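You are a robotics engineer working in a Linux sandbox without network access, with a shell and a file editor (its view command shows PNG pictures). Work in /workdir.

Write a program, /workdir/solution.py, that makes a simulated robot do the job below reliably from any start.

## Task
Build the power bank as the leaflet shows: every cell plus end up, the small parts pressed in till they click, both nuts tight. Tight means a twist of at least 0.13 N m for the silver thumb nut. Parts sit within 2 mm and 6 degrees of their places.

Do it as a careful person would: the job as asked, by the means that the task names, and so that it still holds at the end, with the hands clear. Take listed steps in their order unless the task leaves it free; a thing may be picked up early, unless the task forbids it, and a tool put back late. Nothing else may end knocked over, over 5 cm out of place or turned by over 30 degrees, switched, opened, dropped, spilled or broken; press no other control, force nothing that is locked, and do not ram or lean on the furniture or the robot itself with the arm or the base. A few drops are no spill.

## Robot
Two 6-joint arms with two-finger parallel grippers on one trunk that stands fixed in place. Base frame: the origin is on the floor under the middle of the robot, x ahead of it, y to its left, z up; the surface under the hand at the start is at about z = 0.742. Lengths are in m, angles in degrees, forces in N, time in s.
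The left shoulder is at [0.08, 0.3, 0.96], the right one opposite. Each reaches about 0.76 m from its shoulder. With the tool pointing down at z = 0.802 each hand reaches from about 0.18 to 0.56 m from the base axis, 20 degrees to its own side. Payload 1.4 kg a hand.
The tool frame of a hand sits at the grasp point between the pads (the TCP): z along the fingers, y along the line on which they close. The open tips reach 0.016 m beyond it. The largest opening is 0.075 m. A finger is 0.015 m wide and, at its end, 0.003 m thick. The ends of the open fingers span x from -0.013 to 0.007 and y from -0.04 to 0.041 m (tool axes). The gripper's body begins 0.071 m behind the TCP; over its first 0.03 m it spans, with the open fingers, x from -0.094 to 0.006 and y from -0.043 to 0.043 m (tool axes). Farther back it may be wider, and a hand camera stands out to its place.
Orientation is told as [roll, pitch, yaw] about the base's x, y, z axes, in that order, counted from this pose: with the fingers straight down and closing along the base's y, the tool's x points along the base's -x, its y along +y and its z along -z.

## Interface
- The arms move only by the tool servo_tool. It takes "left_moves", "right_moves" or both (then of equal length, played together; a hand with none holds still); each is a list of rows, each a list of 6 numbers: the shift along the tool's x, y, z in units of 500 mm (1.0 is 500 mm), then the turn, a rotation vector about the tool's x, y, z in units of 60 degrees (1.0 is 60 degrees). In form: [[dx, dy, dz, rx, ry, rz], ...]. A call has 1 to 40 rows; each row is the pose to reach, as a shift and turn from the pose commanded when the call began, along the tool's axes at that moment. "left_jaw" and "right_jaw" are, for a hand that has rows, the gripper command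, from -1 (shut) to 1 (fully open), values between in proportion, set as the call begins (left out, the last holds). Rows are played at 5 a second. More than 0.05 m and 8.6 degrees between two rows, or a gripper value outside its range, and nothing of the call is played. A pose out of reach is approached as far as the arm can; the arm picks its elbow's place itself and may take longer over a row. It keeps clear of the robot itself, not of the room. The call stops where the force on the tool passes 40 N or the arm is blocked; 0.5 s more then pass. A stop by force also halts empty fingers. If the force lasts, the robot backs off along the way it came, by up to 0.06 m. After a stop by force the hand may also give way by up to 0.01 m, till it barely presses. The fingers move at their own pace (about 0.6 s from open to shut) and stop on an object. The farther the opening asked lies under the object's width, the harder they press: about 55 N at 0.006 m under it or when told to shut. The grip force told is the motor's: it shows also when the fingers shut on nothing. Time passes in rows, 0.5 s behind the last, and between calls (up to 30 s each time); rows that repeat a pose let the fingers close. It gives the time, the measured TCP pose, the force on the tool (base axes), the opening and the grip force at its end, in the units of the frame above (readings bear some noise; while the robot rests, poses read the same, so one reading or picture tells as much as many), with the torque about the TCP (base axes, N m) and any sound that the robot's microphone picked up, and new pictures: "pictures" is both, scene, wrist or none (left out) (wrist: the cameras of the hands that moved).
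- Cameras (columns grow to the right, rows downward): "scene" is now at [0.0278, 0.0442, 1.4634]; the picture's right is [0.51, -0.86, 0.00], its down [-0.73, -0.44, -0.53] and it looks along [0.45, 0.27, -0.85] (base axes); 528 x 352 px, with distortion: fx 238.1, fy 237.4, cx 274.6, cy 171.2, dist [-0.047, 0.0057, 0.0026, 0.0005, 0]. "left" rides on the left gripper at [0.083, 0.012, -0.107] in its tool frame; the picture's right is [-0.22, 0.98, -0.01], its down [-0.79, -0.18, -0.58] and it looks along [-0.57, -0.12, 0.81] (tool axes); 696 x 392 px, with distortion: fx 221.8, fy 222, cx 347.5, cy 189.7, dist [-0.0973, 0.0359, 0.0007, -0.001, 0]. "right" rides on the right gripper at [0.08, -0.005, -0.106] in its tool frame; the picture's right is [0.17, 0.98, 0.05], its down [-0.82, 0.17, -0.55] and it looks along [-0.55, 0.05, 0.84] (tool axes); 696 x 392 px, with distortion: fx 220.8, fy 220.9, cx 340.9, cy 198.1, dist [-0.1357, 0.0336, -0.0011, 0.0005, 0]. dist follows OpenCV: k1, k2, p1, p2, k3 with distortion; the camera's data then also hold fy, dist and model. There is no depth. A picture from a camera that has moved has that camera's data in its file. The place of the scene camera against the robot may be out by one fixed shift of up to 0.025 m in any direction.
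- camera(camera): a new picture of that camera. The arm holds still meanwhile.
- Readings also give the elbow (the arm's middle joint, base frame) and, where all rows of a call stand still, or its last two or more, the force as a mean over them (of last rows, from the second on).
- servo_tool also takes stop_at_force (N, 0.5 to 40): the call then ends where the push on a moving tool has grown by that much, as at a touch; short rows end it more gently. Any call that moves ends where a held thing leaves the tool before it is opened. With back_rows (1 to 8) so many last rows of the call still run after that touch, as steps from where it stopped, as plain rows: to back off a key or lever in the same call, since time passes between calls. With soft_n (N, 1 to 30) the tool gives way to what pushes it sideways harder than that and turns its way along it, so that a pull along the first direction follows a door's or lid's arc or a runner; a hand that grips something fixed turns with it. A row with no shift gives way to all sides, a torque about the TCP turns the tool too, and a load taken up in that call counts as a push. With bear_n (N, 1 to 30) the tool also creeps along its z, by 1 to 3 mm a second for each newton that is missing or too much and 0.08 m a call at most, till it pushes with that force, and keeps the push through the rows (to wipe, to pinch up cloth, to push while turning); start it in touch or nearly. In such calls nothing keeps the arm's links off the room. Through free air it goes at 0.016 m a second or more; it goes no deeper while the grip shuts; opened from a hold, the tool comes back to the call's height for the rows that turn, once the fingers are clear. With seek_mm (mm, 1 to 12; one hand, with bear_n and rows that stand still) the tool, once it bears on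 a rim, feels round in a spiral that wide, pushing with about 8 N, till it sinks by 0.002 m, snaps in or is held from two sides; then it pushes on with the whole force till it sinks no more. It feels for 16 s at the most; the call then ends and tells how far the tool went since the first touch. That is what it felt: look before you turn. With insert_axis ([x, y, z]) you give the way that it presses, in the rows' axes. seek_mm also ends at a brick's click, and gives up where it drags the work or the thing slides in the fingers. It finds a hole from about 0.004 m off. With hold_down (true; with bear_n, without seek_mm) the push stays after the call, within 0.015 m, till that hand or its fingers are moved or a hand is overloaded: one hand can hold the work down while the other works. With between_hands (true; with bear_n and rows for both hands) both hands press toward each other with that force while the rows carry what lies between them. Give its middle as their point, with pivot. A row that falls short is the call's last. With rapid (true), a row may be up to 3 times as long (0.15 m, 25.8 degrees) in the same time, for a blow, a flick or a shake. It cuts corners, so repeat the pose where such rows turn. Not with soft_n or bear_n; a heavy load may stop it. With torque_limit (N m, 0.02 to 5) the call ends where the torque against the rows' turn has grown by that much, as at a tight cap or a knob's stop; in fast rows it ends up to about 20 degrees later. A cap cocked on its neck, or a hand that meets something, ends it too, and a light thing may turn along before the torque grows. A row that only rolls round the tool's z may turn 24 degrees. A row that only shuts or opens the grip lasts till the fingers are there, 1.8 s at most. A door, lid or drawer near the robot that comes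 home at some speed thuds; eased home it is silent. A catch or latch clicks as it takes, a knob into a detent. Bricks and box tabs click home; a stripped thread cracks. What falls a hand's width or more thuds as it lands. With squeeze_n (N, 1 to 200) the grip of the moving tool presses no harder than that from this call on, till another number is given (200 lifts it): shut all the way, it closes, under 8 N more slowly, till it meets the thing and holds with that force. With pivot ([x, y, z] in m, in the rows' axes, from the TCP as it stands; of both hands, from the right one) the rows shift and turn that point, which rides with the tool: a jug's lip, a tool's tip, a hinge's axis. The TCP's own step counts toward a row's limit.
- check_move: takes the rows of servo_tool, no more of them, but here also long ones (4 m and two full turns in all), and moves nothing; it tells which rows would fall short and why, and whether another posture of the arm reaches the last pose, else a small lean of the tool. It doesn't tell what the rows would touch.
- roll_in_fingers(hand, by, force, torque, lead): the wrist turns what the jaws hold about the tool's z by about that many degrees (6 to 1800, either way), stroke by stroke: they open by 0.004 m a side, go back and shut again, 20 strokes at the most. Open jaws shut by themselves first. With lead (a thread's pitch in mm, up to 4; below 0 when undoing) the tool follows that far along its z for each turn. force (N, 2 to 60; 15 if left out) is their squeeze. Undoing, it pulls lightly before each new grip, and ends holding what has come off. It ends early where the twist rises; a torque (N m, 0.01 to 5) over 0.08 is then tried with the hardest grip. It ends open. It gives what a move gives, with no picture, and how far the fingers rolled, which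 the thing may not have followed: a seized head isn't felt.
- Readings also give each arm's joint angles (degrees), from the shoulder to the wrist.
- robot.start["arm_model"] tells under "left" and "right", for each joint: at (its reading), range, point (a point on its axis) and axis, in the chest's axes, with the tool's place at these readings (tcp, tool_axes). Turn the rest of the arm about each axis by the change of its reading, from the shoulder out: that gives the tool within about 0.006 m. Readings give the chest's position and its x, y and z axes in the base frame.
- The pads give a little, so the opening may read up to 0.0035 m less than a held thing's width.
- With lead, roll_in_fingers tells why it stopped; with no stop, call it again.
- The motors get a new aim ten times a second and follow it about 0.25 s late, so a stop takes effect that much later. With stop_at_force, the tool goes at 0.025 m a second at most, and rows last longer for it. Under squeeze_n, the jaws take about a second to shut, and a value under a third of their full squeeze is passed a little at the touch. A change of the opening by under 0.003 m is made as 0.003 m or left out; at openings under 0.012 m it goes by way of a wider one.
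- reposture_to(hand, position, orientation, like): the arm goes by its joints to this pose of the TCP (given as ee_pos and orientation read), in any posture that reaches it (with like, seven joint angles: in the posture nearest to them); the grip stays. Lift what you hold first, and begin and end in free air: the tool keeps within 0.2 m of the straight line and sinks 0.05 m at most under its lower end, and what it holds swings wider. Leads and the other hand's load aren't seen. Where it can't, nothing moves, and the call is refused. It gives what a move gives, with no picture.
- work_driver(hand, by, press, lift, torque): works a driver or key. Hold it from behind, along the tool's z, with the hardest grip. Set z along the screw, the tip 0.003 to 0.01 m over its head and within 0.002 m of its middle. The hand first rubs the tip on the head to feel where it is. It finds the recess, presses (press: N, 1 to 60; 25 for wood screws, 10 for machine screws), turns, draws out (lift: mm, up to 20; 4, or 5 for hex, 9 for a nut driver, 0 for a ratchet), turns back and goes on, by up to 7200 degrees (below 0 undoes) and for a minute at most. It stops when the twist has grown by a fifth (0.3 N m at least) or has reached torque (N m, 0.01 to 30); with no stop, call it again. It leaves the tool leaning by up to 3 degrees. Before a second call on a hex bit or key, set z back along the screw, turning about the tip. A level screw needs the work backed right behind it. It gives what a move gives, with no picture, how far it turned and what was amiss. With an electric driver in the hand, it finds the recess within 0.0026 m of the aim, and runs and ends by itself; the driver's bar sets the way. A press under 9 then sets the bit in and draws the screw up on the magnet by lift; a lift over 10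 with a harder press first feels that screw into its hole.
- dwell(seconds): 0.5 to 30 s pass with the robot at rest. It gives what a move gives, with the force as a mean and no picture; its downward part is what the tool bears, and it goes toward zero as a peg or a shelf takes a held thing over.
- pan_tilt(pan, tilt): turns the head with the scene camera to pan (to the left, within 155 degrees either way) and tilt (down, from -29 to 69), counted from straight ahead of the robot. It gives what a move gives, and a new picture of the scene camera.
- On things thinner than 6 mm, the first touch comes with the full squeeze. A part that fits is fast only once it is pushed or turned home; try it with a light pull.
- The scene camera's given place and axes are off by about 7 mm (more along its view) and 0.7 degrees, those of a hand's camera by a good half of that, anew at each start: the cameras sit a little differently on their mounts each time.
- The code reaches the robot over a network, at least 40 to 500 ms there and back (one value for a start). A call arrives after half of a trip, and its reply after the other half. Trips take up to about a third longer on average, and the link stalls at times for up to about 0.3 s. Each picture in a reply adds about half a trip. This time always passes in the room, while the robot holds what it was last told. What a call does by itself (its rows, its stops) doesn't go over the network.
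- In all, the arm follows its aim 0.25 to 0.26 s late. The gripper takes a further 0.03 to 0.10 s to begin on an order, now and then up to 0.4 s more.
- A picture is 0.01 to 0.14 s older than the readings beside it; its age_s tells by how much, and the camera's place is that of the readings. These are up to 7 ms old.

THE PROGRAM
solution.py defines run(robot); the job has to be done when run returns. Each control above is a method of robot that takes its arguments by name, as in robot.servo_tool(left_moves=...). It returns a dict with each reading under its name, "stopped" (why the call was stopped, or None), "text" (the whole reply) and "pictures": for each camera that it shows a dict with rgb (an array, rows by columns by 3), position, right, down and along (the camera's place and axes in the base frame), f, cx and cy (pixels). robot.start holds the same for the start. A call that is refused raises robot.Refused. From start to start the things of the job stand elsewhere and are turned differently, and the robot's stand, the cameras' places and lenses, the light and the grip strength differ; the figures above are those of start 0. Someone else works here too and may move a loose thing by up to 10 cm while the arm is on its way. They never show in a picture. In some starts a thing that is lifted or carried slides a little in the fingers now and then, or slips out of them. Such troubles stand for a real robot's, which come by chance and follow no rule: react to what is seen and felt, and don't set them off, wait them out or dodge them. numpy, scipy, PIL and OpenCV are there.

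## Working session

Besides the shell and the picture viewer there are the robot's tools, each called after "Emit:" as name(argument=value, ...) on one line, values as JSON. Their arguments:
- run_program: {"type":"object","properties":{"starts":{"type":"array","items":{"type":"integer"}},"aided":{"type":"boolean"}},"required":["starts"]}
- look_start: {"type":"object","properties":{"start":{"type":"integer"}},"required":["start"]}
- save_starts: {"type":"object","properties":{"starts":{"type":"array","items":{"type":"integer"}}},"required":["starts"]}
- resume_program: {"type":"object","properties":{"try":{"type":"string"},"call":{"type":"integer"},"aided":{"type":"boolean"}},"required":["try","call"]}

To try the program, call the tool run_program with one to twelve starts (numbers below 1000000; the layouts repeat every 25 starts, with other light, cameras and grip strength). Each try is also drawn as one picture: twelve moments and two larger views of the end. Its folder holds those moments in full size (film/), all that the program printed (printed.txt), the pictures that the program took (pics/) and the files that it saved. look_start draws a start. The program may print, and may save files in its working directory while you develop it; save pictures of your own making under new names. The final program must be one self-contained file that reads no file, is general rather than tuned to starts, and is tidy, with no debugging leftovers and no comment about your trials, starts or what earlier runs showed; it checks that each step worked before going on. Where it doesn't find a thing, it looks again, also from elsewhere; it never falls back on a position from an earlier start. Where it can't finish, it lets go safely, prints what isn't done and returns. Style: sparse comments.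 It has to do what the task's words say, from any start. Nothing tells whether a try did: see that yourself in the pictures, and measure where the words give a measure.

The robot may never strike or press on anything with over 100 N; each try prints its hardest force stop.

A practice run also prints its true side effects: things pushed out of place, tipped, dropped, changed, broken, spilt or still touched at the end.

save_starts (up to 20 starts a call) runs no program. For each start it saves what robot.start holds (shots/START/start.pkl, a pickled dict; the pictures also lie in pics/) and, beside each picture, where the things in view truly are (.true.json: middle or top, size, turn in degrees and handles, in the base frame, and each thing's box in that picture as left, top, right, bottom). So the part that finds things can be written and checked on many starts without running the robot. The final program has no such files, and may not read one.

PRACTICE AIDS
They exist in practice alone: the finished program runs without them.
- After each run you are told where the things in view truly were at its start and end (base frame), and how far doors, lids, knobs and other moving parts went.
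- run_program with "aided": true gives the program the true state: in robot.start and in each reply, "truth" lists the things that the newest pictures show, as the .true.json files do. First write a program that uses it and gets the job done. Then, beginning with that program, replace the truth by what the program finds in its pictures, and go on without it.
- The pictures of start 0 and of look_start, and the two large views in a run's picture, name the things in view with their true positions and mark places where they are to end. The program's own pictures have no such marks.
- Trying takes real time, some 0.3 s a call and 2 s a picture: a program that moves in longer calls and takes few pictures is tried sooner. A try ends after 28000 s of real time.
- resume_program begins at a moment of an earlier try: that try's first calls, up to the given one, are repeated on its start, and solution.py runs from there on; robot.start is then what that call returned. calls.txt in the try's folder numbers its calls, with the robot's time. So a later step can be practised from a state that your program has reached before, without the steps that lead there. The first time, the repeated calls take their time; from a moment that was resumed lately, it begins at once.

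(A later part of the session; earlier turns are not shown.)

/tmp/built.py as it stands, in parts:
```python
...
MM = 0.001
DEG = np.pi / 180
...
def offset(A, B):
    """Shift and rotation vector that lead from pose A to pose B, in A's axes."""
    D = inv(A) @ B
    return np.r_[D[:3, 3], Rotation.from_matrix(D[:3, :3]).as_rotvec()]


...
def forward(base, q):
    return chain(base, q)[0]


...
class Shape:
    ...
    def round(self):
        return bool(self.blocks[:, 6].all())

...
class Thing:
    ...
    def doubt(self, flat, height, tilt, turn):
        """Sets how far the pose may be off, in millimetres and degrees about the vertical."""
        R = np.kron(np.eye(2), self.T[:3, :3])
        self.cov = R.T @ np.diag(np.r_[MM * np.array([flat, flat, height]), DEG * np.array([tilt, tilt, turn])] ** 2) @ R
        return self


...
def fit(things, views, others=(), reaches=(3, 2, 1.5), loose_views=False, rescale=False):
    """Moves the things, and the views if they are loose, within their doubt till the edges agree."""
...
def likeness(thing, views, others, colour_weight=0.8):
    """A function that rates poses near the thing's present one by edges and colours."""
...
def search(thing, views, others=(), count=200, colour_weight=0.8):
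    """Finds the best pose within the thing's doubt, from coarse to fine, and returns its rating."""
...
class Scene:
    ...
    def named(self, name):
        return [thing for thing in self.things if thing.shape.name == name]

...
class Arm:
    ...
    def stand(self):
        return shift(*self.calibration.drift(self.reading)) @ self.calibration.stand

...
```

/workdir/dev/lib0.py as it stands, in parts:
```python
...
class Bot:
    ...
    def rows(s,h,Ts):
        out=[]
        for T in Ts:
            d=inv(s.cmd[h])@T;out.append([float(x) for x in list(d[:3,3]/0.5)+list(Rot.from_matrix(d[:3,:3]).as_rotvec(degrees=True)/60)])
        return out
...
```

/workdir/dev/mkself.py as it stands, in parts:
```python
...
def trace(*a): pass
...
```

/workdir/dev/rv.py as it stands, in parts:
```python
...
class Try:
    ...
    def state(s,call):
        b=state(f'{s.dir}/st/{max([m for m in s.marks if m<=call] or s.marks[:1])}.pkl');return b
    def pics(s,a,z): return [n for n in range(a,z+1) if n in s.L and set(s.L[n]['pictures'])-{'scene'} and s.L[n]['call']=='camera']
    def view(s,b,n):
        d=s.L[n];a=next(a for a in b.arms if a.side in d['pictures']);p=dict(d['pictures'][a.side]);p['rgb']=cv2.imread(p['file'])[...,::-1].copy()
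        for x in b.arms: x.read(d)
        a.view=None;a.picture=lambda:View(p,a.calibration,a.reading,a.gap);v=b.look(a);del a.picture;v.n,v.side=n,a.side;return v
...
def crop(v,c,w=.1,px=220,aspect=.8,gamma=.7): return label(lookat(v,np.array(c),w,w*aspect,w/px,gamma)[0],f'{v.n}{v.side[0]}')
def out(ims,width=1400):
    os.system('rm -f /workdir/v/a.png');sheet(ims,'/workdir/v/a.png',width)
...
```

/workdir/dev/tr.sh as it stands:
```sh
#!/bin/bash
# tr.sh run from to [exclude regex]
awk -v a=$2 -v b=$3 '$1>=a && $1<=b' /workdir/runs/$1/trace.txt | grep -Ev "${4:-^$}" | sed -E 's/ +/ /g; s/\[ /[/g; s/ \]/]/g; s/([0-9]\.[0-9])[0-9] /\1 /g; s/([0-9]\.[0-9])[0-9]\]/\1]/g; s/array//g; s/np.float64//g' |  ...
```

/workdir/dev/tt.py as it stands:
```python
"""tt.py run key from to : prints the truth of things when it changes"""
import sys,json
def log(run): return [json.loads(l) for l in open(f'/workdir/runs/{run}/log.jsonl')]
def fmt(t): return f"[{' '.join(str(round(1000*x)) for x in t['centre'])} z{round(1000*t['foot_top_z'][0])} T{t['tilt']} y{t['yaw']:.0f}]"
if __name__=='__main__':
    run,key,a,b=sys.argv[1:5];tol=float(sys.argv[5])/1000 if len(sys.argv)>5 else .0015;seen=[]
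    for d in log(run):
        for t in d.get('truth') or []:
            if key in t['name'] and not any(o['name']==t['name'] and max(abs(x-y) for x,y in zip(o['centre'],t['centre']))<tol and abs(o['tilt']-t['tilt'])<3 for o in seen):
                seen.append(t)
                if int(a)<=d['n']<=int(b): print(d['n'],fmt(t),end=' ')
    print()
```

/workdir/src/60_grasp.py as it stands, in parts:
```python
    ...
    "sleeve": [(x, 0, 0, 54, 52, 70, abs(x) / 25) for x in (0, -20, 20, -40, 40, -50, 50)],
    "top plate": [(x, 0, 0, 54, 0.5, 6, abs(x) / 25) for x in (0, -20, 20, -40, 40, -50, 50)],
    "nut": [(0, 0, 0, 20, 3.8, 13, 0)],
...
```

```bash
cd /workdir && grep -n "button" runs/056_start511/trace.txt | head -8; A=$(grep -m1 "plan button" runs/056_start511/trace.txt | awk '{print $1}'); W=170 dev/tr.sh 056_start511 $A 99999 "trim|miss" | head -70
```

```text
17:45  lies button [(1, 53, 113), (0, 53, 112), (179, 38, 56), (66, 33, 36), (2, 52, 108), (3, 52, 108), (177, 38, 55)]
18:45 found [(button, 53)]
621:1249 ADV 16 button t 3455 cpu 254
622:1249 plan button [ 258.1 -135.8  749.3] right 1.7 20
630:1262 ADV 16 button t 3489 cpu 256
643:1283 ADV 16 button t 3548 cpu 258
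644:1284 ADV 16 button t 3556 cpu 258
654:1305   inspect button [ 2.  10.4  3.  -1.5  4.2  3.1] [16, 15, 23] 0.23 0
1249 ADV 16 button t 3455 cpu 254
1249 plan button [258.1 -135.8 749.3] right 1.7 20
1253 seen [-0.1 0.1 -0.1] 0.5 0.9 0
1259 seen [0. -0. 0.] 0.4 0.9 0
1261 gap 11.6 12.2
1262 gauge [-0.3 0.3 0. 0.5 0.4 -0.3] [36] 0.9 None
1262 ADV 16 button t 3489 cpu 256
1268 gauge [0.7 -1.3 1.3 -0.1 1.1 -0.2] [32, 26] 0.6 (([0.4, -0. , -0.4]), 0.85, [22, 32], (0.24))
1280 depth [-0.2 -0.9 -4.8 -0.2 0.1 0.1] [-0.3 -0.3 4.8] hook
1281 gauge [0.9 -0.3 0.9 1.1 0.9 -0.1] [28, 22] 0.8 (([0.6, -0. , 0.5]), 0.85, [8, 18], (0.24))
1281 driven 1.0 1.0 0.9
1282 STOP None , approached as far as the arm can: row 1 (row 1: the arm can't take that pose from this posture; short by 0.0 m and 4.0 degrees)
1283 TROUBLE the right arm fell short 
1283 ADV 16 button t 3548 cpu 258
1284 ADV 16 button t 3556 cpu 258
1297 press 8 [-2.3 -1.4 6.8] 
1298 press 15 [1.3 0.1 14.6] 
1299 press 21 [0.6 0. 21.6] 
1300 press 27 [-1.1 -1.2 25.9] 
1301 press 33 [0.3 0.3 32.4] 
1305 astray [-6.2 7.2 -0.8] 0.4 0.55
1305 inspect button [2. 10.4 3. -1.5 4.2 3.1] [16, 15, 23] 0.2 0
1309 inspect button [1.1 1.8 0.8 1.9 -1.8 -0.2] [23, 22, 18] 0.2 0
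1309 TROUBLE the button is not to be seen in its place 
1309 ADV 16 button t 3615 cpu 261
1321 lies button [(91, 10, 0), (67, 7, 0), (90, 6, 0), (0, 6, 0), (105, 6, 0), (68, 7, 0), (106, 27, 1)]
1321 lies button [(90, 4, 0), (89, 4, 0), (67, 4, 0), (67, 3, 0), (85, 4, 0), (88, 4, 0), (67, 4, 0)]
1321 found [(button, 14), (button, 1)]
1321 lies button [(67, 7, 0), (67, 6, 0), (67, 6, 0), (180, 5, 0), (69, 7, 0), (72, 7, 0), (67, 6, 0)]
1321 lies button [(1, 4, 0), (67, 3, 0), (90, 3, 0), (90, 3, 0), (8, 4, 0), (67, 4, 0), (94, 3, 0)]
1321 found [(button, 3), (button, 2)]
1321 ADV 16 button t 3675 cpu 267
1365 lies button [(90, 18, 0), (68, 18, 0), (91, 18, 0), (68, 16, 0), (84, 19, 0), (68, 18, 0), (104, 19, 0)]
1365 lies button [(67, 20, 0), (90, 18, 0), (88, 18, 0), (67, 17, 0), (66, 19, 0), (82, 19, 0), (84, 19, 0)]
1365 found [(button, 2), (button, 1)]
1365 lies button [(4, 66, 130), (176, 38, 56), (68, 35, 37), (68, 35, 37), (5, 65, 127), (174, 38, 56), (69, 35, 36)]
1365 lies button [(90, 18, 0), (68, 18, 0), (66, 16, 0), (91, 16, 0), (86, 19, 0), (67, 18, 0), (82, 19, 0)]
1365 found [(button, 63), (button, 2)]
1365 ADV 16 button t 3766 cpu 280
1378 lies button [(91, 5, 0), (90, 4, 0), (0, 3, 0), (67, 3, 0), (92, 5, 0), (89, 4, 0), (9, 4, 0)]
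1378 lies button [(67, 4, 0), (90, 3, 0), (91, 3, 0), (0, 2, 0), (68, 3, 0), (84, 0, 0), (95, 3, 0)]
1378 found [(button, 4), (button, 2)]
1378 lies button [(91, 23, 1), (1, 19, 0), (89, 19, 0), (89, 19, 0), (91, 23, 1), (9, 18, 0), (103, 25, 4)]
1378 found [(button, 20)]
1378 ADV 16 button t 3829 cpu 286
1423 lies button [(67, 18, 0), (67, 17, 0), (90, 17, 0), (89, 16, 0), (63, 17, 0), (65, 17, 0), (96, 16, 0)]
1423 lies button [(90, 17, 0), (90, 15, 0), (67, 15, 0), (68, 14, 0), (82, 17, 0), (99, 18, 0), (70, 16, 0)]
1423 found [(button, 2), (button, 2)]
1423 lies button [(90, 17, 0), (68, 16, 0), (91, 15, 0), (68, 14, 0), (82, 17, 0), (71, 16, 0), (101, 17, 0)]
1423 found [(button, 2)]
1423 ADV 16 button t 3922 cpu 296
1434 lies button [(67, 4, 0), (67, 3, 0), (90, 2, 0), (90, 2, 0), (71, 3, 0), (72, 4, 0), (88, 2, 0)]
1434 found [(button, 3)]
1434 lies button [(2, 43, 37), (67, 26, 7), (178, 25, 6), (67, 25, 4), (4, 42, 35), (64, 25, 4), (177, 24, 4)]
1434 lies button [(179, 7, 0), (180, 7, 0), (89, 6, 0), (67, 6, 0), (170, 6, 0), (172, 6, 0), (106, 6, 0)]
1434 found [(button, 43), (button, 3)]
1434 ADV 16 button t 3980 cpu 302
1479 lies button [(90, 22, 1), (90, 21, 0), (67, 18, 0), (1, 16, 0), (102, 24, 7), (88, 24, 4), (68, 21, 0)]
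1479 lies button [(67, 24, 3), (91, 23, 3), (91, 21, 0), (66, 21, 0), (68, 24, 5), (99, 23, 3), (92, 26, 10)]
1479 found [(button, 2), (button, 0)]
1479 lies button [(90, 23, 2), (89, 23, 2), (67, 21, 0), (67, 18, 0), (84, 23, 3), (101, 23, 3), (77, 22, 0)]
1479 found [(button, 2)]
1479 ADV 16 button t 4072 cpu 313
1491 lies button [(90, 5, 0), (1, 3, 0), (1, 3, 0), (67, 3, 0), (88, 5, 0), (1, 3, 0), (1, 3, 0)]
1491 found [(button, 5)]
1491 lies button [(177, 7, 0), (90, 7, 0), (68, 7, 0), (89, 6, 0), (169, 10, 0), (94, 11, 0), (71, 21, 0)]
1491 found [(button, 7)]
1491 ADV 16 button t 4133 cpu 318
1536 lies button [(90, 17, 0), (91, 16, 0), (67, 15, 0), (67, 14, 0), (85, 17, 0), (93, 17, 0), (87, 18, 0)]
1536 lies button [(90, 17, 0), (69, 16, 0), (69, 15, 0), (90, 15, 0), (98, 18, 0), (77, 16, 0), (69, 16, 0)]
```

```bash
cd /workdir && grep -h "STOP" runs/05[3-6]_start*/trace.txt | cut -c1-200 | sort -k2 | head -40; grep -c STOP runs/05[3-6]_start*/trace.txt | grep -v ":0"
```

```text
1524 STOP None , approached as far as the arm can: row 1 (row 1: joint 4 at its end (1 is at the shoulder); short by 0.003 m and 2.0 degrees)
1539 STOP None , approached as far as the arm can: row 1 (row 1: joint 4 at its end (1 is at the shoulder); short by 0.003 m and 2.0 degrees)
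1549 STOP None , approached as far as the arm can: row 1 (row 1: joint 4 at its end (1 is at the shoulder); short by 0.004 m and 2.0 degrees)
1756 STOP None , approached as far as the arm can: row 1 (row 1: the arm can't take that pose from this posture; short by 0.0 m and 3.0 degrees)
1772 STOP None , approached as far as the arm can: row 1 (row 1: the arm can't take that pose from this posture; short by 0.0 m and 3.0 degrees)
1282 STOP None , approached as far as the arm can: row 1 (row 1: the arm can't take that pose from this posture; short by 0.0 m and 4.0 degrees)
1403 STOP None , approached as far as the arm can: row 1 (row 1: the arm can't take that pose from this posture; short by 0.0 m and 4.0 degrees)
1280 STOP None , approached as far as the arm can: row 1 (row 1: the arm can't take that pose from this posture; short by 0.0 m and 5.0 degrees)
1884 STOP None , approached as far as the arm can: row 1 (row 1: the arm can't take that pose from this posture; short by 0.0 m and 6.0 degrees)
100 STOP None , approached as far as the arm can: row 12 (row 12: the arm would meet the other arm; short by 0.005 m and 1.0 degrees)
822 STOP None , approached as far as the arm can: row 14 (row 14: joint 4 at its end (1 is at the shoulder); short by 0.005 m and 1.0 degrees)
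1731 STOP None , approached as far as the arm can: row 15 (row 15: the arm is stretched; short by 0.01 m and 1.0 degrees)
866 STOP None , approached as far as the arm can: row 16 (row 16: the arm is stretched; short by 0.008 m and 1.0 degrees)
829 STOP None , approached as far as the arm can: row 17 (row 17: the arm would meet the other arm; short by 0.003 m and 2.0 degrees)
643 STOP None , approached as far as the arm can: row 18 (row 18: the arm would meet the other arm; short by 0.005 m and 3.0 degrees)
838 STOP None , approached as far as the arm can: row 19 (row 19: the arm is stretched; short by 0.015 m and 1.0 degrees)
1670 STOP None , approached as far as the arm can: row 2 (row 2: the arm would meet the other arm; short by 0.009 m and 3.0 degrees)
679 STOP None , approached as far as the arm can: row 2 (row 2: the arm would meet the robot's body; short by 0.003 m and 0.0 degrees)
1557 STOP None , approached as far as the arm can: row 3 (row 3: joint 4 at its end (1 is at the shoulder); short by 0.004 m and 2.0 degrees)
425 STOP None , approached as far as the arm can: row 3 (row 3: the arm would meet the other arm; short by 0.003 m and 0.0 degrees)
1142 STOP None , approached as far as the arm can: row 3 (row 3: the arm would meet the other arm; short by 0.009 m and 2.0 degrees)
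1148 STOP None , approached as far as the arm can: row 3 (row 3: the arm would meet the robot's body; short by 0.003 m and 0.0 degrees)
1537 STOP None , approached as far as the arm can: row 3 (row 3: the arm would meet the robot's body; short by 0.004 m and 2.0 degrees)
893 STOP None , approached as far as the arm can: row 7 (row 7: the arm is stretched; short by 0.009 m and 1.0 degrees)
788 STOP None , approached as far as the arm can: row 7 (row 7: the arm would meet the robot's body; short by 0.004 m and 0.0 degrees)
472 STOP stopped in row 1 (left hand): the held thing left the tool; the commanded pose is now the measured one 
597 STOP stopped in row 1 (right hand): the held thing left the tool; the commanded pose is now the measured one 
1534 STOP stopped in row 14 (right hand): the held thing left the tool; the commanded pose is now the measured one 
428 STOP stopped in row 19 (left hand): the held thing left the tool; the commanded pose is now the measured one 
568 STOP stopped in row 2 (right hand): the held thing left the tool; the commanded pose is now the measured one 
944 STOP stopped in row 22 (right hand): the held thing left the tool; the commanded pose is now the measured one 
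1222 STOP stopped in row 24 (right hand): the held thing left the tool; the commanded pose is now the measured one 
1249 STOP stopped in row 24 (right hand): the held thing left the tool; the commanded pose is now the measured one 
988 STOP stopped in row 3 (right hand): it sank and bears again, or is held from two sides; the commanded pose is now the measured one 
1112 STOP stopped in row 35 (left hand): the held thing left the tool; the commanded pose is now the measured one 
855 STOP stopped in row 36 (left hand): the held thing left the tool; the commanded pose is now the measured one 
656 STOP stopped in row 4 (left hand): the held thing left the tool; the commanded pose is now the measured one 
560 STOP stopped in row 4 (right hand): the held thing left the tool; the commanded pose is now the measured one 
1844 STOP stopped in row 40 (right hand): the held thing left the tool; the commanded pose is now the measured one 
213 STOP stopped in row 5 (left hand): the held thing left the tool; the commanded pose is now the measured one 
runs/053_start301/trace.txt:1
runs/053_start303/trace.txt:1
runs/053_start304/trace.txt:3
runs/053_start307/trace.txt:1
runs/053_start309/trace.txt:2
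runs/053_start310/trace.txt:2
runs/053_start315/trace.txt:2
runs/053_start319/trace.txt:1
runs/053_start320/trace.txt:1
runs/055_start402/trace.txt:2
runs/055_start423/trace.txt:2
runs/055_start426/trace.txt:2
runs/055_start429/trace.txt:1
runs/055_start432/trace.txt:3
runs/055_start434/trace.txt:2
runs/055_start438/trace.txt:1
runs/055_start441/trace.txt:1
runs/055_start443/trace.txt:2
runs/056_start500/trace.txt:1
runs/056_start501/trace.txt:1
runs/056_start502/trace.txt:1
runs/056_start504/trace.txt:10
runs/056_start509/trace.txt:3
runs/056_start510/trace.txt:2
runs/056_start511/trace.txt:4
```

```bash
cd /workdir && grep -l "from this posture" runs/05[3-6]_start*/trace.txt; cat dev/rv.py | head -60; ls runs/056_start511 | head; sed -n 1279,1285p runs/056_start511/calls.txt | cut -c1-400
```

```text
runs/053_start304/trace.txt
runs/055_start423/trace.txt
runs/056_start504/trace.txt
runs/056_start509/trace.txt
runs/056_start511/trace.txt
"""offline replay of a logged try"""
import sys;sys.path.insert(0,'/workdir/dev')
from go import *
import tt
env.trace=lambda *a:None
def loud(*keys): env.trace=lambda *a:(not keys or a[0].strip() in keys) and print(*a)
class Try:
    def __init__(s,run):
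        s.run=run if '_' in run else run.replace('.','_start');s.dir=f'/workdir/runs/{s.run}';L=load(s.dir,False)
        s.L={d['n']:d for d in L};s.marks=sorted(int(os.path.basename(f)[:-4]) for f in glob.glob(s.dir+'/st/*'));s._X=None
    def state(s,call):
        b=state(f'{s.dir}/st/{max([m for m in s.marks if m<=call] or s.marks[:1])}.pkl');return b
    def pics(s,a,z): return [n for n in range(a,z+1) if n in s.L and set(s.L[n]['pictures'])-{'scene'} and s.L[n]['call']=='camera']
    def view(s,b,n):
        d=s.L[n];a=next(a for a in b.arms if a.side in d['pictures']);p=dict(d['pictures'][a.side]);p['rgb']=cv2.imread(p['file'])[...,::-1].copy()
        for x in b.arms: x.read(d)
        a.view=None;a.picture=lambda:View(p,a.calibration,a.reading,a.gap);v=b.look(a);del a.picture;v.n,v.side=n,a.side;return v
    def views(s,b,a,z): return [s.view(b,n) for n in s.pics(a,z)]
    def truth(s,key,a,z=None):
        """true things, as last seen in the calls a..z"""
        out=[]
        for n in range(a,(z or a)+1):
            for t in s.L.get(n,{}).get('truth') or []:
                if key in t['name']: out=[o for o in out if o['name']!=t['name'] or norm(np.subtract(o['centre'],t['centre']))>.008 and ('cell' in t['name'] or 'nut' in t['name'])]+[t]
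        return out
    @property
    def X(s):
        if s._X is None:
            import io
            with contextlib.redirect_stdout(io.StringIO()): s._X=compare(s.state(0).scene,s.truth('',0,s.marks[0]))
        return s._X
    def where(s,t): return apply(s.X,t['centre'])
def label(im,t): cv2.putText(im,str(t),(2,11),0,.4,(0,255,255));return im
def crop(v,c,w=.1,px=220,aspect=.8,gamma=.7): return label(lookat(v,np.array(c),w,w*aspect,w/px,gamma)[0],f'{v.n}{v.side[0]}')
def out(ims,width=1400):
    os.system('rm -f /workdir/v/a.png');sheet(ims,'/workdir/v/a.png',width)
os.system('rm -f /workdir/v/a.png')
def track(t,key,a,z,T,mid,near=.04,tol=.7):
    """true middle of things near the seat pose T, in its frame (mm), and tilt"""
    o,last=[],[]
    for n in range(a,z+1):
        now=[(apply(inv(T),t.where(x))/MM-[0,0,mid],x) for x in t.truth(key,n)];now=[x for x in now if norm(x[0][:2])<near/MM]
        for p,x in now:
            if not any(norm(p-q)<tol for q in last): o.append(f"{n}[{p[0]:.1f} {p[1]:.1f} {p[2]:.1f} T{x['tilt']}]")
        if now: last=[p for p,_ in now]
    print(' '.join(o))
def hist(run,side,a,z):
    """aims and readings of an arm"""
    t=Try(run);m=max(k for k in t.marks if k<=a);b=t.state(m);arm=b.arms[side=='right'];C=arm.command
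    for n in range(m+1,z+1):
        d=t.L[n];rows=(d.get('kw') or {}).get(side+'_moves')
        if rows:
            C=C@nudge(np.array(rows[-1])*np.repeat([.5,60*DEG],3));arm.read(d)
            if n>=a: aim=inverse(arm.base,C);print(n,len(rows),'aim',*(aim/DEG).round(1),'| read-aim',*((arm.reading-aim)/DEG).round(1),'|',*((arm.read_pose-C)[:3,3]/MM).round(1))
calls.txt
film
film.png
log.jsonl
pics
printed.txt
solution.py
st
trace.txt
1279 3543.7 s servo_tool
1280 3544.0 s camera
1281 3544.8 s camera
1282 3546.9 s servo_tool
1283 3547.9 s reposture_to
1284 3556.2 s servo_tool
1285 3558.1 s servo_tool
```

```bash
cd /workdir && sed -n 95,172p src/00_geom.py
```

```text
def adjoint(T):
    R = T[:3, :3]
    return np.block([[R, skew(T[:3, 3]) @ R], [0 * R, R]])


def wrap(angle, period=2 * np.pi):
    return (angle + period / 2) % period - period / 2


def heading(T):
    return np.arctan2(T[1, 0], T[0, 0])


def tool_axes(yaw, tilt, roll=0.0):
    """Fingers down, leaned by tilt away from the camera towards the direction yaw."""
    return rot(2, yaw) @ rot(0, roll) @ rot(1, np.pi - np.asarray(tilt))


# ---------------------------------------------------------------- arm kinematics

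UPPER, FORE, CRANK = 0.264, np.hypot(0.245, 0.06), np.arctan2(0.06, 0.245)
SHOULDER, WRIST = 0.02, 0.074
HAND = np.array([0.044, 0.0, 0.1663])


def chain(base, q):
    """Tool pose, and a point and the axis of every joint."""
    Z = rot(2, q[0])
    slopes = q[1], q[1] + q[2] - CRANK, q[1] + q[2] + q[3]
    points = [base, base + SHOULDER * Z[:, 0]]
    for length, slope in zip((UPPER, FORE, WRIST), slopes):
        points.append(points[-1] + length * (np.sin(slope) * Z[:, 0] + np.cos(slope) * UP))
    W = Z @ rot(1, slopes[2]) @ rot(0, q[4])
    R = W @ rot(2, q[5])
    axes = [UP, Z[:, 1], Z[:, 1], Z[:, 1], W[:, 0], W[:, 2]]
    return pose(R, points[-1] + R @ HAND), np.array(points + points[-1:]), np.array(axes)


def forward(base, q):
    return chain(base, q)[0]


def jacobian(base, q, point=None):
    T, points, axes = chain(base, q)
    return np.c_[np.cross(axes, (T[:3, 3] if point is None else point) - points), axes].T


def inverse(base, T):
    """Joint angles for tool poses; out of reach, the elbow is straight."""
    R = T[..., :3, :3]
    W = T[..., :3, 3] - R @ HAND - base
    q1 = np.arctan2(W[..., 1], W[..., 0])
    M = rot(2, -q1) @ R
    q5 = -np.arcsin(np.clip(M[..., 1, 2], -1, 1))
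    q6 = np.arctan2(M[..., 1, 0], M[..., 1, 1])
    slope = np.arctan2(M[..., 0, 2], M[..., 2, 2]) % (2 * np.pi)
    r = np.hypot(W[..., 0], W[..., 1]) - SHOULDER - WRIST * np.sin(slope)
    z = W[..., 2] - WRIST * np.cos(slope)
    c = (r * r + z * z - UPPER ** 2 - FORE ** 2) / (2 * UPPER * FORE)
    bend = np.arccos(np.clip(c, -1, 1))
    q2 = np.arctan2(r, z) - np.arctan2(FORE * np.sin(bend), UPPER + FORE * np.cos(bend))
    return np.stack([q1, q2, bend + CRANK, slope - q2 - bend - CRANK, q5, q6], -1)


def joint_room(q):
    low, high = DEG * np.array([[-100, -60, 22, -88, -88, -118], [100, 118, 154, 88, 88, 118]])
    return (np.minimum(q - low, high - q) * [1, 1, 0.5, 1, 1, 1]).min(-1)


def gravity_torque(base, q):
    T, P, axes = chain(base, q)
    centres = np.array([(P[1] + P[2]) / 2, (P[2] + P[3]) / 2, P[4], P[4] + 0.03 * axes[5],
                        apply(T, [-0.035, 0, -0.09])])
    weights = -9.81 * np.array([1.47, 0.98, 0.47, 0.4, 0.7]) * (np.arange(1, 6) >= np.arange(6)[:, None])
    levers = weights @ centres - weights.sum(1)[:, None] * P
    return (np.cross(levers, UP) * axes).sum(1)
```

```bash
cd /workdir && timeout 120 python - <<'E'
import json,re
import numpy as np
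for run in ['056_start511','056_start504','056_start509','055_start423','053_start304']:
    ns=[int(l.split()[0]) for l in open(f'runs/{run}/trace.txt') if 'from this posture' in l]
    L={}
    for l in open(f'runs/{run}/log.jsonl'):
        m=re.search(r'"n": (\d+)',l)
        if m and any(n-4<=int(m.group(1))<=n+1 for n in ns):
            d=json.loads(l);L[d['n']]=d
    for n in ns:
        side='left' if 'left_moves' in L[n]['kw'] else 'right'
        print(run,n,side)
        for k in range(n-4,n+2):
            d=L.get(k)
            if not d or d['call']=='camera': continue
            kw=dict(d.get('kw') or {});rows=kw.pop(side+'_moves',None)
            kw={a:b for a,b in kw.items() if not a.endswith('moves') and a not in('position','orientation','like')}
            print('  ',k,d['call'],rows and (len(rows),np.round(rows[0],3).tolist()),kw,d.get(side+'_joint angles'),d.get(side+'_finger_gap'),d.get(side+'_ft_torque'))
E
```

```text
056_start511 1282 right
   1278 servo_tool (40, [0.039, 0.018, -0.0, -0.023, 0.054, 0.012]) {} [25.4, 32.2, 0.0, 88.5, 37.4, 80.8, -28.3] 0.0116 [0.07, -0.01, 0.03]
   1279 servo_tool (11, [0.013, 0.004, 0.014, -0.022, 0.032, -0.003]) {} [25.4, 33.7, 0.0, 85.9, 39.6, 80.9, -28.3] 0.0116 [0.02, -0.01, -0.01]
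   1282 servo_tool (4, [0.0, 0.0, 0.0, 0.0, 0.0, 0.0]) {'right_jaw': -0.31733333333333336} [25.6, 33.6, 0.0, 85.9, 39.6, 80.9, -28.3] 0.0257 [-0.01, 0.01, 0.0]
   1283 reposture_to None {'hand': 'right'} [25.6, 33.5, 0.0, 85.9, 39.6, 80.8, -28.3] 0.0257 [0.0, 0.01, 0.01]
056_start504 1756 right
   1753 servo_tool (37, [0.0, 0.0, 0.0, 0.0, 0.0, 0.0]) {'squeeze_n': 8, 'right_jaw': -1.0} [32.2, 54.9, 0.0, 45.0, 69.4, 112.4, 78.6] 0.0182 [0.08, 0.05, 0.09]
   1754 servo_tool (35, [0.0, 0.0, 0.0, 0.0, 0.0, 0.0]) {'right_jaw': -0.09333333333333327} [24.4, 55.3, 0.0, 44.7, 67.8, 64.8, -73.0] 0.0342 [0.0, -0.02, -0.02]
   1755 servo_tool (37, [0.0, 0.0, 0.0, 0.0, 0.0, 0.0]) {'squeeze_n': 8, 'right_jaw': -1.0} [32.3, 55.0, 0.0, 45.6, 68.9, 112.6, 79.0] 0.0184 [0.05, 0.1, 0.08]
   1756 servo_tool (35, [0.0, 0.0, 0.0, 0.0, 0.0, 0.0]) {'right_jaw': -0.09333333333333327} [32.3, 55.0, 0.0, 45.6, 68.5, 112.5, 78.9] 0.0336 [0.05, 0.02, 0.02]
   1757 reposture_to None {'hand': 'right'} [32.3, 54.9, 0.0, 45.6, 68.6, 112.5, 78.9] 0.0336 [0.02, 0.01, 0.0]
056_start504 1772 right
   1769 servo_tool (37, [0.0, 0.0, 0.0, 0.0, 0.0, 0.0]) {'squeeze_n': 8, 'right_jaw': -1.0} [32.4, 54.4, 0.0, 46.7, 68.3, 112.6, 79.4] 0.0186 [-0.01, 0.05, 0.03]
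   1770 servo_tool (35, [0.0, 0.0, 0.0, 0.0, 0.0, 0.0]) {'right_jaw': -0.09333333333333327} [24.0, 55.6, 0.0, 44.5, 67.9, 64.6, -73.0] 0.0336 [-0.05, 0.02, -0.02]
   1771 servo_tool (37, [0.0, 0.0, 0.0, 0.0, 0.0, 0.0]) {'squeeze_n': 8, 'right_jaw': -1.0} [32.5, 54.3, 0.0, 47.1, 68.1, 112.4, 79.5] 0.0186 [0.06, 0.04, 0.09]
   1772 servo_tool (35, [0.0, 0.0, 0.0, 0.0, 0.0, 0.0]) {'right_jaw': -0.09333333333333327} [32.5, 54.2, 0.0, 47.2, 67.7, 112.3, 79.4] 0.0336 [0.06, 0.0, -0.01]
   1773 reposture_to None {'hand': 'right'} [32.5, 54.2, 0.0, 47.2, 67.7, 112.3, 79.4] 0.0336 [0.01, -0.03, 0.01]
056_start509 1884 right
   1881 servo_tool None {} [25.3, 37.6, 0.0, 88.0, 10.4, 62.1, -29.1] 0.024 [0.02, -0.02, 0.03]
   1884 servo_tool (4, [0.0, 0.0, 0.0, 0.0, 0.0, 0.0]) {'right_jaw': 0.01333333333333342} [25.3, 37.5, 0.0, 87.9, 10.5, 61.9, -29.2] 0.0381 [0.03, -0.01, -0.02]
   1885 reposture_to None {'hand': 'right'} [25.3, 37.4, 0.0, 87.9, 10.5, 61.9, -29.1] 0.0381 [0.0, -0.02, 0.02]
055_start423 1280 left
   1277 servo_tool None {} [16.8, 42.7, 0.0, 73.0, 43.8, 70.3, -49.4] 0.0116 [-0.04, 0.0, -0.01]
   1280 servo_tool (4, [0.0, 0.0, 0.0, 0.0, 0.0, 0.0]) {'left_jaw': -0.31733333333333336} [16.7, 42.5, 0.0, 72.9, 43.7, 70.0, -49.5] 0.0255 [-0.02, 0.02, 0.04]
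   1281 reposture_to None {'hand': 'left'} [16.7, 42.5, 0.0, 72.9, 43.7, 70.0, -49.5] 0.0255 [0.01, 0.01, -0.02]
053_start304 1403 right
   1400 servo_tool None {} [14.8, 51.8, 0.0, 60.9, 62.5, 67.4, 91.6] 0.0122 [-0.02, 0.02, 0.03]
   1403 servo_tool (4, [0.0, 0.0, 0.0, 0.0, 0.0, 0.0]) {'right_jaw': -0.5146666666666666} [14.7, 51.6, 0.0, 60.9, 62.5, 66.9, 91.6] 0.0181 [0.05, 0.01, 0.0]
   1404 reposture_to None {'hand': 'right'} [14.7, 51.6, 0.0, 60.9, 62.5, 66.9, 91.6] 0.0181 [-0.01, 0.03, 0.02]
```

```bash
cd /workdir && grep "astray" runs/05[0-6]_start*/trace.txt | sed -E 's/ +/ /g' | awk '{n=NF; if ($n > $(n-1)+0.12 && $n>0.44) print}' | head -30; grep -c astray runs/056_start*/trace.txt; grep -h "inspect button\|inspect dome" runs/05[5-6]_start*/trace.txt | sed -E 's/ +/ /g' | awk '{print $3, $(NF-1)}' | sort | tr '\n' ';'
```

```text
runs/056_start504/trace.txt:1456 astray [-14.3 -29.7 2.6] 0.18 0.52
runs/056_start504/trace.txt:1676 astray [21. 26.5 -5.7] 0.22 0.71
runs/056_start500/trace.txt:0
runs/056_start501/trace.txt:2
runs/056_start502/trace.txt:6
runs/056_start503/trace.txt:1
runs/056_start504/trace.txt:18
runs/056_start505/trace.txt:0
runs/056_start506/trace.txt:0
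runs/056_start507/trace.txt:1
runs/056_start508/trace.txt:0
runs/056_start509/trace.txt:0
runs/056_start510/trace.txt:0
runs/056_start511/trace.txt:2
button 0.23;button 0.23;button 0.34;button 0.35;button 0.35;button 0.39;button 0.39;button 0.41;button 0.43;button 0.44;button 0.47;button 0.48;button 0.48;button 0.49;button 0.53;button 0.54;button 0.55;button 0.55;button 0.56;button 0.56;button 0.57;button 0.58;button 0.58;button 0.58;button 0.58;button 0.58;button 0.59;button 0.6;button 0.61;button 0.62;button 0.62;button 0.62;button 0.63;button 0.65;button 0.68;button 0.7;dome 0.55;dome 0.55;dome 0.58;dome 0.59;dome 0.59;dome 0.6;dome 0.62;dome 0.63;dome 0.63;dome 0.63;dome 0.63;dome 0.65;dome 0.66;dome 0.66;dome 0.66;dome 0.67;dome 0.67;dome 0.67;dome 0.67;dome 0.67;dome 0.68;dome 0.69;dome 0.69;dome 0.7;dome 0.71;dome 0.72;dome 0.73;dome 0.73;dome 0.74;dome 0.76;
```

```bash
cd /workdir && timeout 100 python - <<'E'
import json,re,glob
# sounds heard in 511 near the button, and how the sound field looks
for run,a,z in [('056_start511',1262,1303),('055_start423',1270,1300),('056_start509',1870,1900)]:
    print(run)
    for l in open(f'runs/{run}/log.jsonl'):
        m=re.search(r'"n": (\d+)',l)
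        if m and a<=int(m.group(1))<=z:
            d=json.loads(l)
            t=d.get('text') or ''
            if d.get('heard') or 'click' in t or 'snap' in t: print('  ',d['n'],d['call'],d.get('heard'))
E
grep -h "heard" src/*.py | head -20; tail -25 runs/056_start511/printed.txt | cut -c1-200
```

```text
056_start511
055_start423
   1299 servo_tool snap
056_start509
   1899 servo_tool snap
        self.held, self.grip, self.width, self.heard, self.view = None, None, 0.0, "", None
        return "snap" in self.heard or "click" in self.heard
            self.heard += str(reply.get("heard") or "")
        arm.heard = ""
            trace("   rubbed", way, arm.heard, self.look(arm).tool[:3, 3] / MM - tools[0, :3, 3] / MM)
        q, arm.heard, extra = arm.q, "", np.zeros(3)
            trace("   press", force, arm.force, arm.heard)
        arm.heard, self.focus = "", seat.base
FAIL 16 button the button is not to be seen in its place
```

```bash
cd /workdir && W=170 dev/tr.sh 056_start511 1283 1305 | head -30; timeout 200 dev/r <<'E'
from rv import *
t=Try('056.511');b=t.state(1284)
btn=b.scene.named('button')[0];c=btn.middle
ims=[]
for n in t.pics(1280,1309):
    v=t.view(b,n);print(n,v.side,round(v.support),end='; ')
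    ims.append(crop(v,c,.09,230))
out(ims)
E
```

```text
1283 TROUBLE the right arm fell short 
1283 ADV 16 button t 3548 cpu 258
1284 ADV 16 button t 3556 cpu 258
1289 miss [1.3 1.3 -0.9] 1.6 25
1291 miss [-1.6 0.1 0.5] 1.5 23
1293 miss [0.5 -0.9 0.7] 0.9 24
1297 press 8 [-2.3 -1.4 6.8] 
1298 press 15 [1.3 0.1 14.6] 
1299 press 21 [0.6 0. 21.6] 
1300 press 27 [-1.1 -1.2 25.9] 
1301 press 33 [0.3 0.3 32.4] 
1305 astray [-6.2 7.2 -0.8] 0.4 0.55
1305 inspect button [2. 10.4 3. -1.5 4.2 3.1] [16, 15, 23] 0.2 0
1280 right 95; 1281 left 31; 1287 right 25; 1289 right 25; 1291 right 23; 1293 right 24; 1304 left 193; 1305 right 26; 1307 right 22; 1309 left 68; 
```

View /workdir/v/a.png

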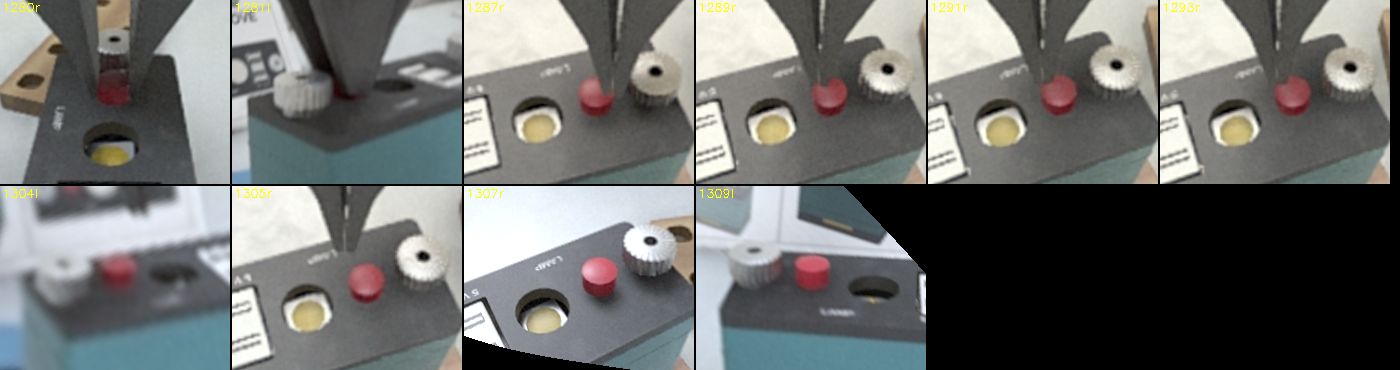

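```bash
cd /workdir && grep -n "def place" -A48 src/20_map.py; timeout 200 dev/r <<'E'
from rv import *
t=Try('056.511');b=t.state(1284)
top=b.scene.named('top plate')[0];others=[x for x in b.scene.things if x is not top]
for n in t.pics(1280,1309):
    for focus in (None,top):
        b.focus=focus
        v=t.view(b,n);a=b.arms[v.side=='right']
        kin=a.stand@forward(a.base,a.q)
        tr=Thing(top.shape,top.T).doubt(.2,.1,.01,.2);fit([tr],[v],others)
        r0=likeness(top,[v],others)(top.T[None],0)[0]
        print(n,v.side,round(v.support),'focus' if focus else '     ',((v.tool-kin)[:3,3]/MM).round(1),(offset(kin,v.tool)[3:]/DEG).round(1),round(tr.agreement,2),round(r0,2),end=' ')
        if not focus:
            rv=Thing(top.shape,top.T).doubt(10,3,.01,3);r=search(rv,[v],others,800);print('best',((rv.T-top.T)[:3,3]/MM).round(1),round(r,2),'sd',(np.sqrt(np.diag(v.cov))/np.repeat([MM,DEG],3)).round(2),end='')
        print()
E
```

```text
210:    def place(self, view):
211-        """Sets the view's pose, and lets its arm's calibration learn from it."""
212-        def surprise():
213-            return offset(expected, view.T) @ prior @ offset(expected, view.T)
214-
215-        c = view.calibration
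216-        expected, G, play = c.camera(view.q)
217-        prior = np.linalg.inv(play + G @ c.cov @ G.T)
218-        best = self.resect(view, expected, prior, 2)
219-        if best[0] < 40 or surprise() > 25:
220-            wide = self.resect(view, expected, prior / 25, 9 if best[0] < 40 else 2)
221-            best = wide if wide[0] > max(1.07 * best[0] + 0.5, 5) else best
222-        view.support, view.T, view.cov = best
223-        if norm(view.q - c.last_lesson) > 8 * DEG and view.support > 20:
224-            gain = c.cov @ G.T @ np.linalg.inv(G @ c.cov @ G.T + (play + view.cov) * max(surprise() / 12, 1))
225-            c.values = c.values + gain @ offset(expected, view.T)
226-            c.cov, c.last_lesson = c.cov - gain @ G @ c.cov, view.q
1280 right 95       [-0.7  2.2 -0.8] [-0.1 -0.4 -0.2] 0.86 0.56 best [-0.4  0.2 -0.5] 0.63 sd [0.35 0.3  0.29 0.05 0.06 0.05]
1280 right 95 focus [-0.7  2.2 -0.8] [-0.1 -0.4 -0.2] 0.86 0.56 
1281 left 31       [ 0.1 -0.  -1.2] [ 0.2 -0.  -0.1] 0.79 0.58 best [ 1.4 -3.8 -1.5] 0.62 sd [0.27 0.4  0.36 0.08 0.05 0.05]
1281 left 31 focus [-0.1  0.2 -0.8] [ 0.2 -0.1 -0.1] 0.83 0.6 
1287 right 25       [ 8.1  0.4 -1.9] [ 0.7 -0.2  1.3] 0.16 0.03 best [ 7.1  2.3 -3. ] 0.67 sd [0.88 1.62 1.32 0.31 0.2  0.18]
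1287 right 25 focus [ 8.2  0.7 -1.8] [ 0.6 -0.2  1.4] 0.16 0.03 
1289 right 25       [ 7.9  1.9 -3.2] [ 0.6 -0.2  1.1] 0.15 0.03 best [ 7.9  2.2 -2. ] 0.63 sd [0.81 1.56 1.29 0.3  0.2  0.17]
1289 right 25 focus [ 8.3  1.9 -2.3] [ 0.3 -0.3  1.2] 0.11 0.03 
1291 right 23       [ 6.9  0.5 -1.4] [ 0.6 -0.   1.1] 0.11 0.02 best [ 7.3  1.  -0.2] 0.63 sd [1.01 1.7  1.3  0.33 0.2  0.18]
1291 right 23 focus [ 6.9  1.5 -2.6] [ 0.6 -0.1  1.2] 0.13 0.03 
1293 right 24       [ 8.1  0.9 -2.2] [ 0.6 -0.2  1.2] 0.15 0.03 best [ 7.6  1.4 -1.5] 0.66 sd [0.87 1.62 1.33 0.31 0.2  0.18]
1293 right 24 focus [ 9.2  0.6 -2.5] [ 0.5 -0.5  1. ] 0.17 0.03 
1304 left 193       [ 0.3 -0.4 -0.6] [ 0.3 -0.1  0.2] 0.84 0.53 best [-0.3  0.7 -0.1] 0.58 sd [0.35 0.34 0.38 0.03 0.04 0.03]
1304 left 193 focus [ 0.3 -0.4 -0.6] [ 0.3 -0.1  0.2] 0.83 0.53 
1305 right 26       [ 7.5  1.  -4.4] [ 0.4 -0.3  1.1] 0.11 0.02 best [ 7.2  1.5 -3. ] 0.61 sd [0.86 1.69 1.3  0.32 0.2  0.17]
1305 right 26 focus [ 8.6  0.  -4.1] [ 0.3 -0.5  0.8] 0.12 0.04 
1307 right 22       [ 9.1  2.5 -0.2] [1.  0.1 0.5] 0.08 0.03 best [7.9 1.3 0.4] 0.65 sd [0.92 1.5  0.91 0.26 0.17 0.22]
1307 right 22 focus [ 9.6  2.8 -0.7] [0.8 0.  0.6] 0.1 0.05 
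1309 left 68       [ 0.2  0.6 -1.1] [ 0.1 -0.1 -0. ] 0.89 0.66 best [ 0.4 -0.2 -0.3] 0.67 sd [0.29 0.37 0.32 0.05 0.04 0.04]
1309 left 68 focus [ 0.2  0.6 -1.1] [ 0.1 -0.1 -0. ] 0.89 0.66 
```

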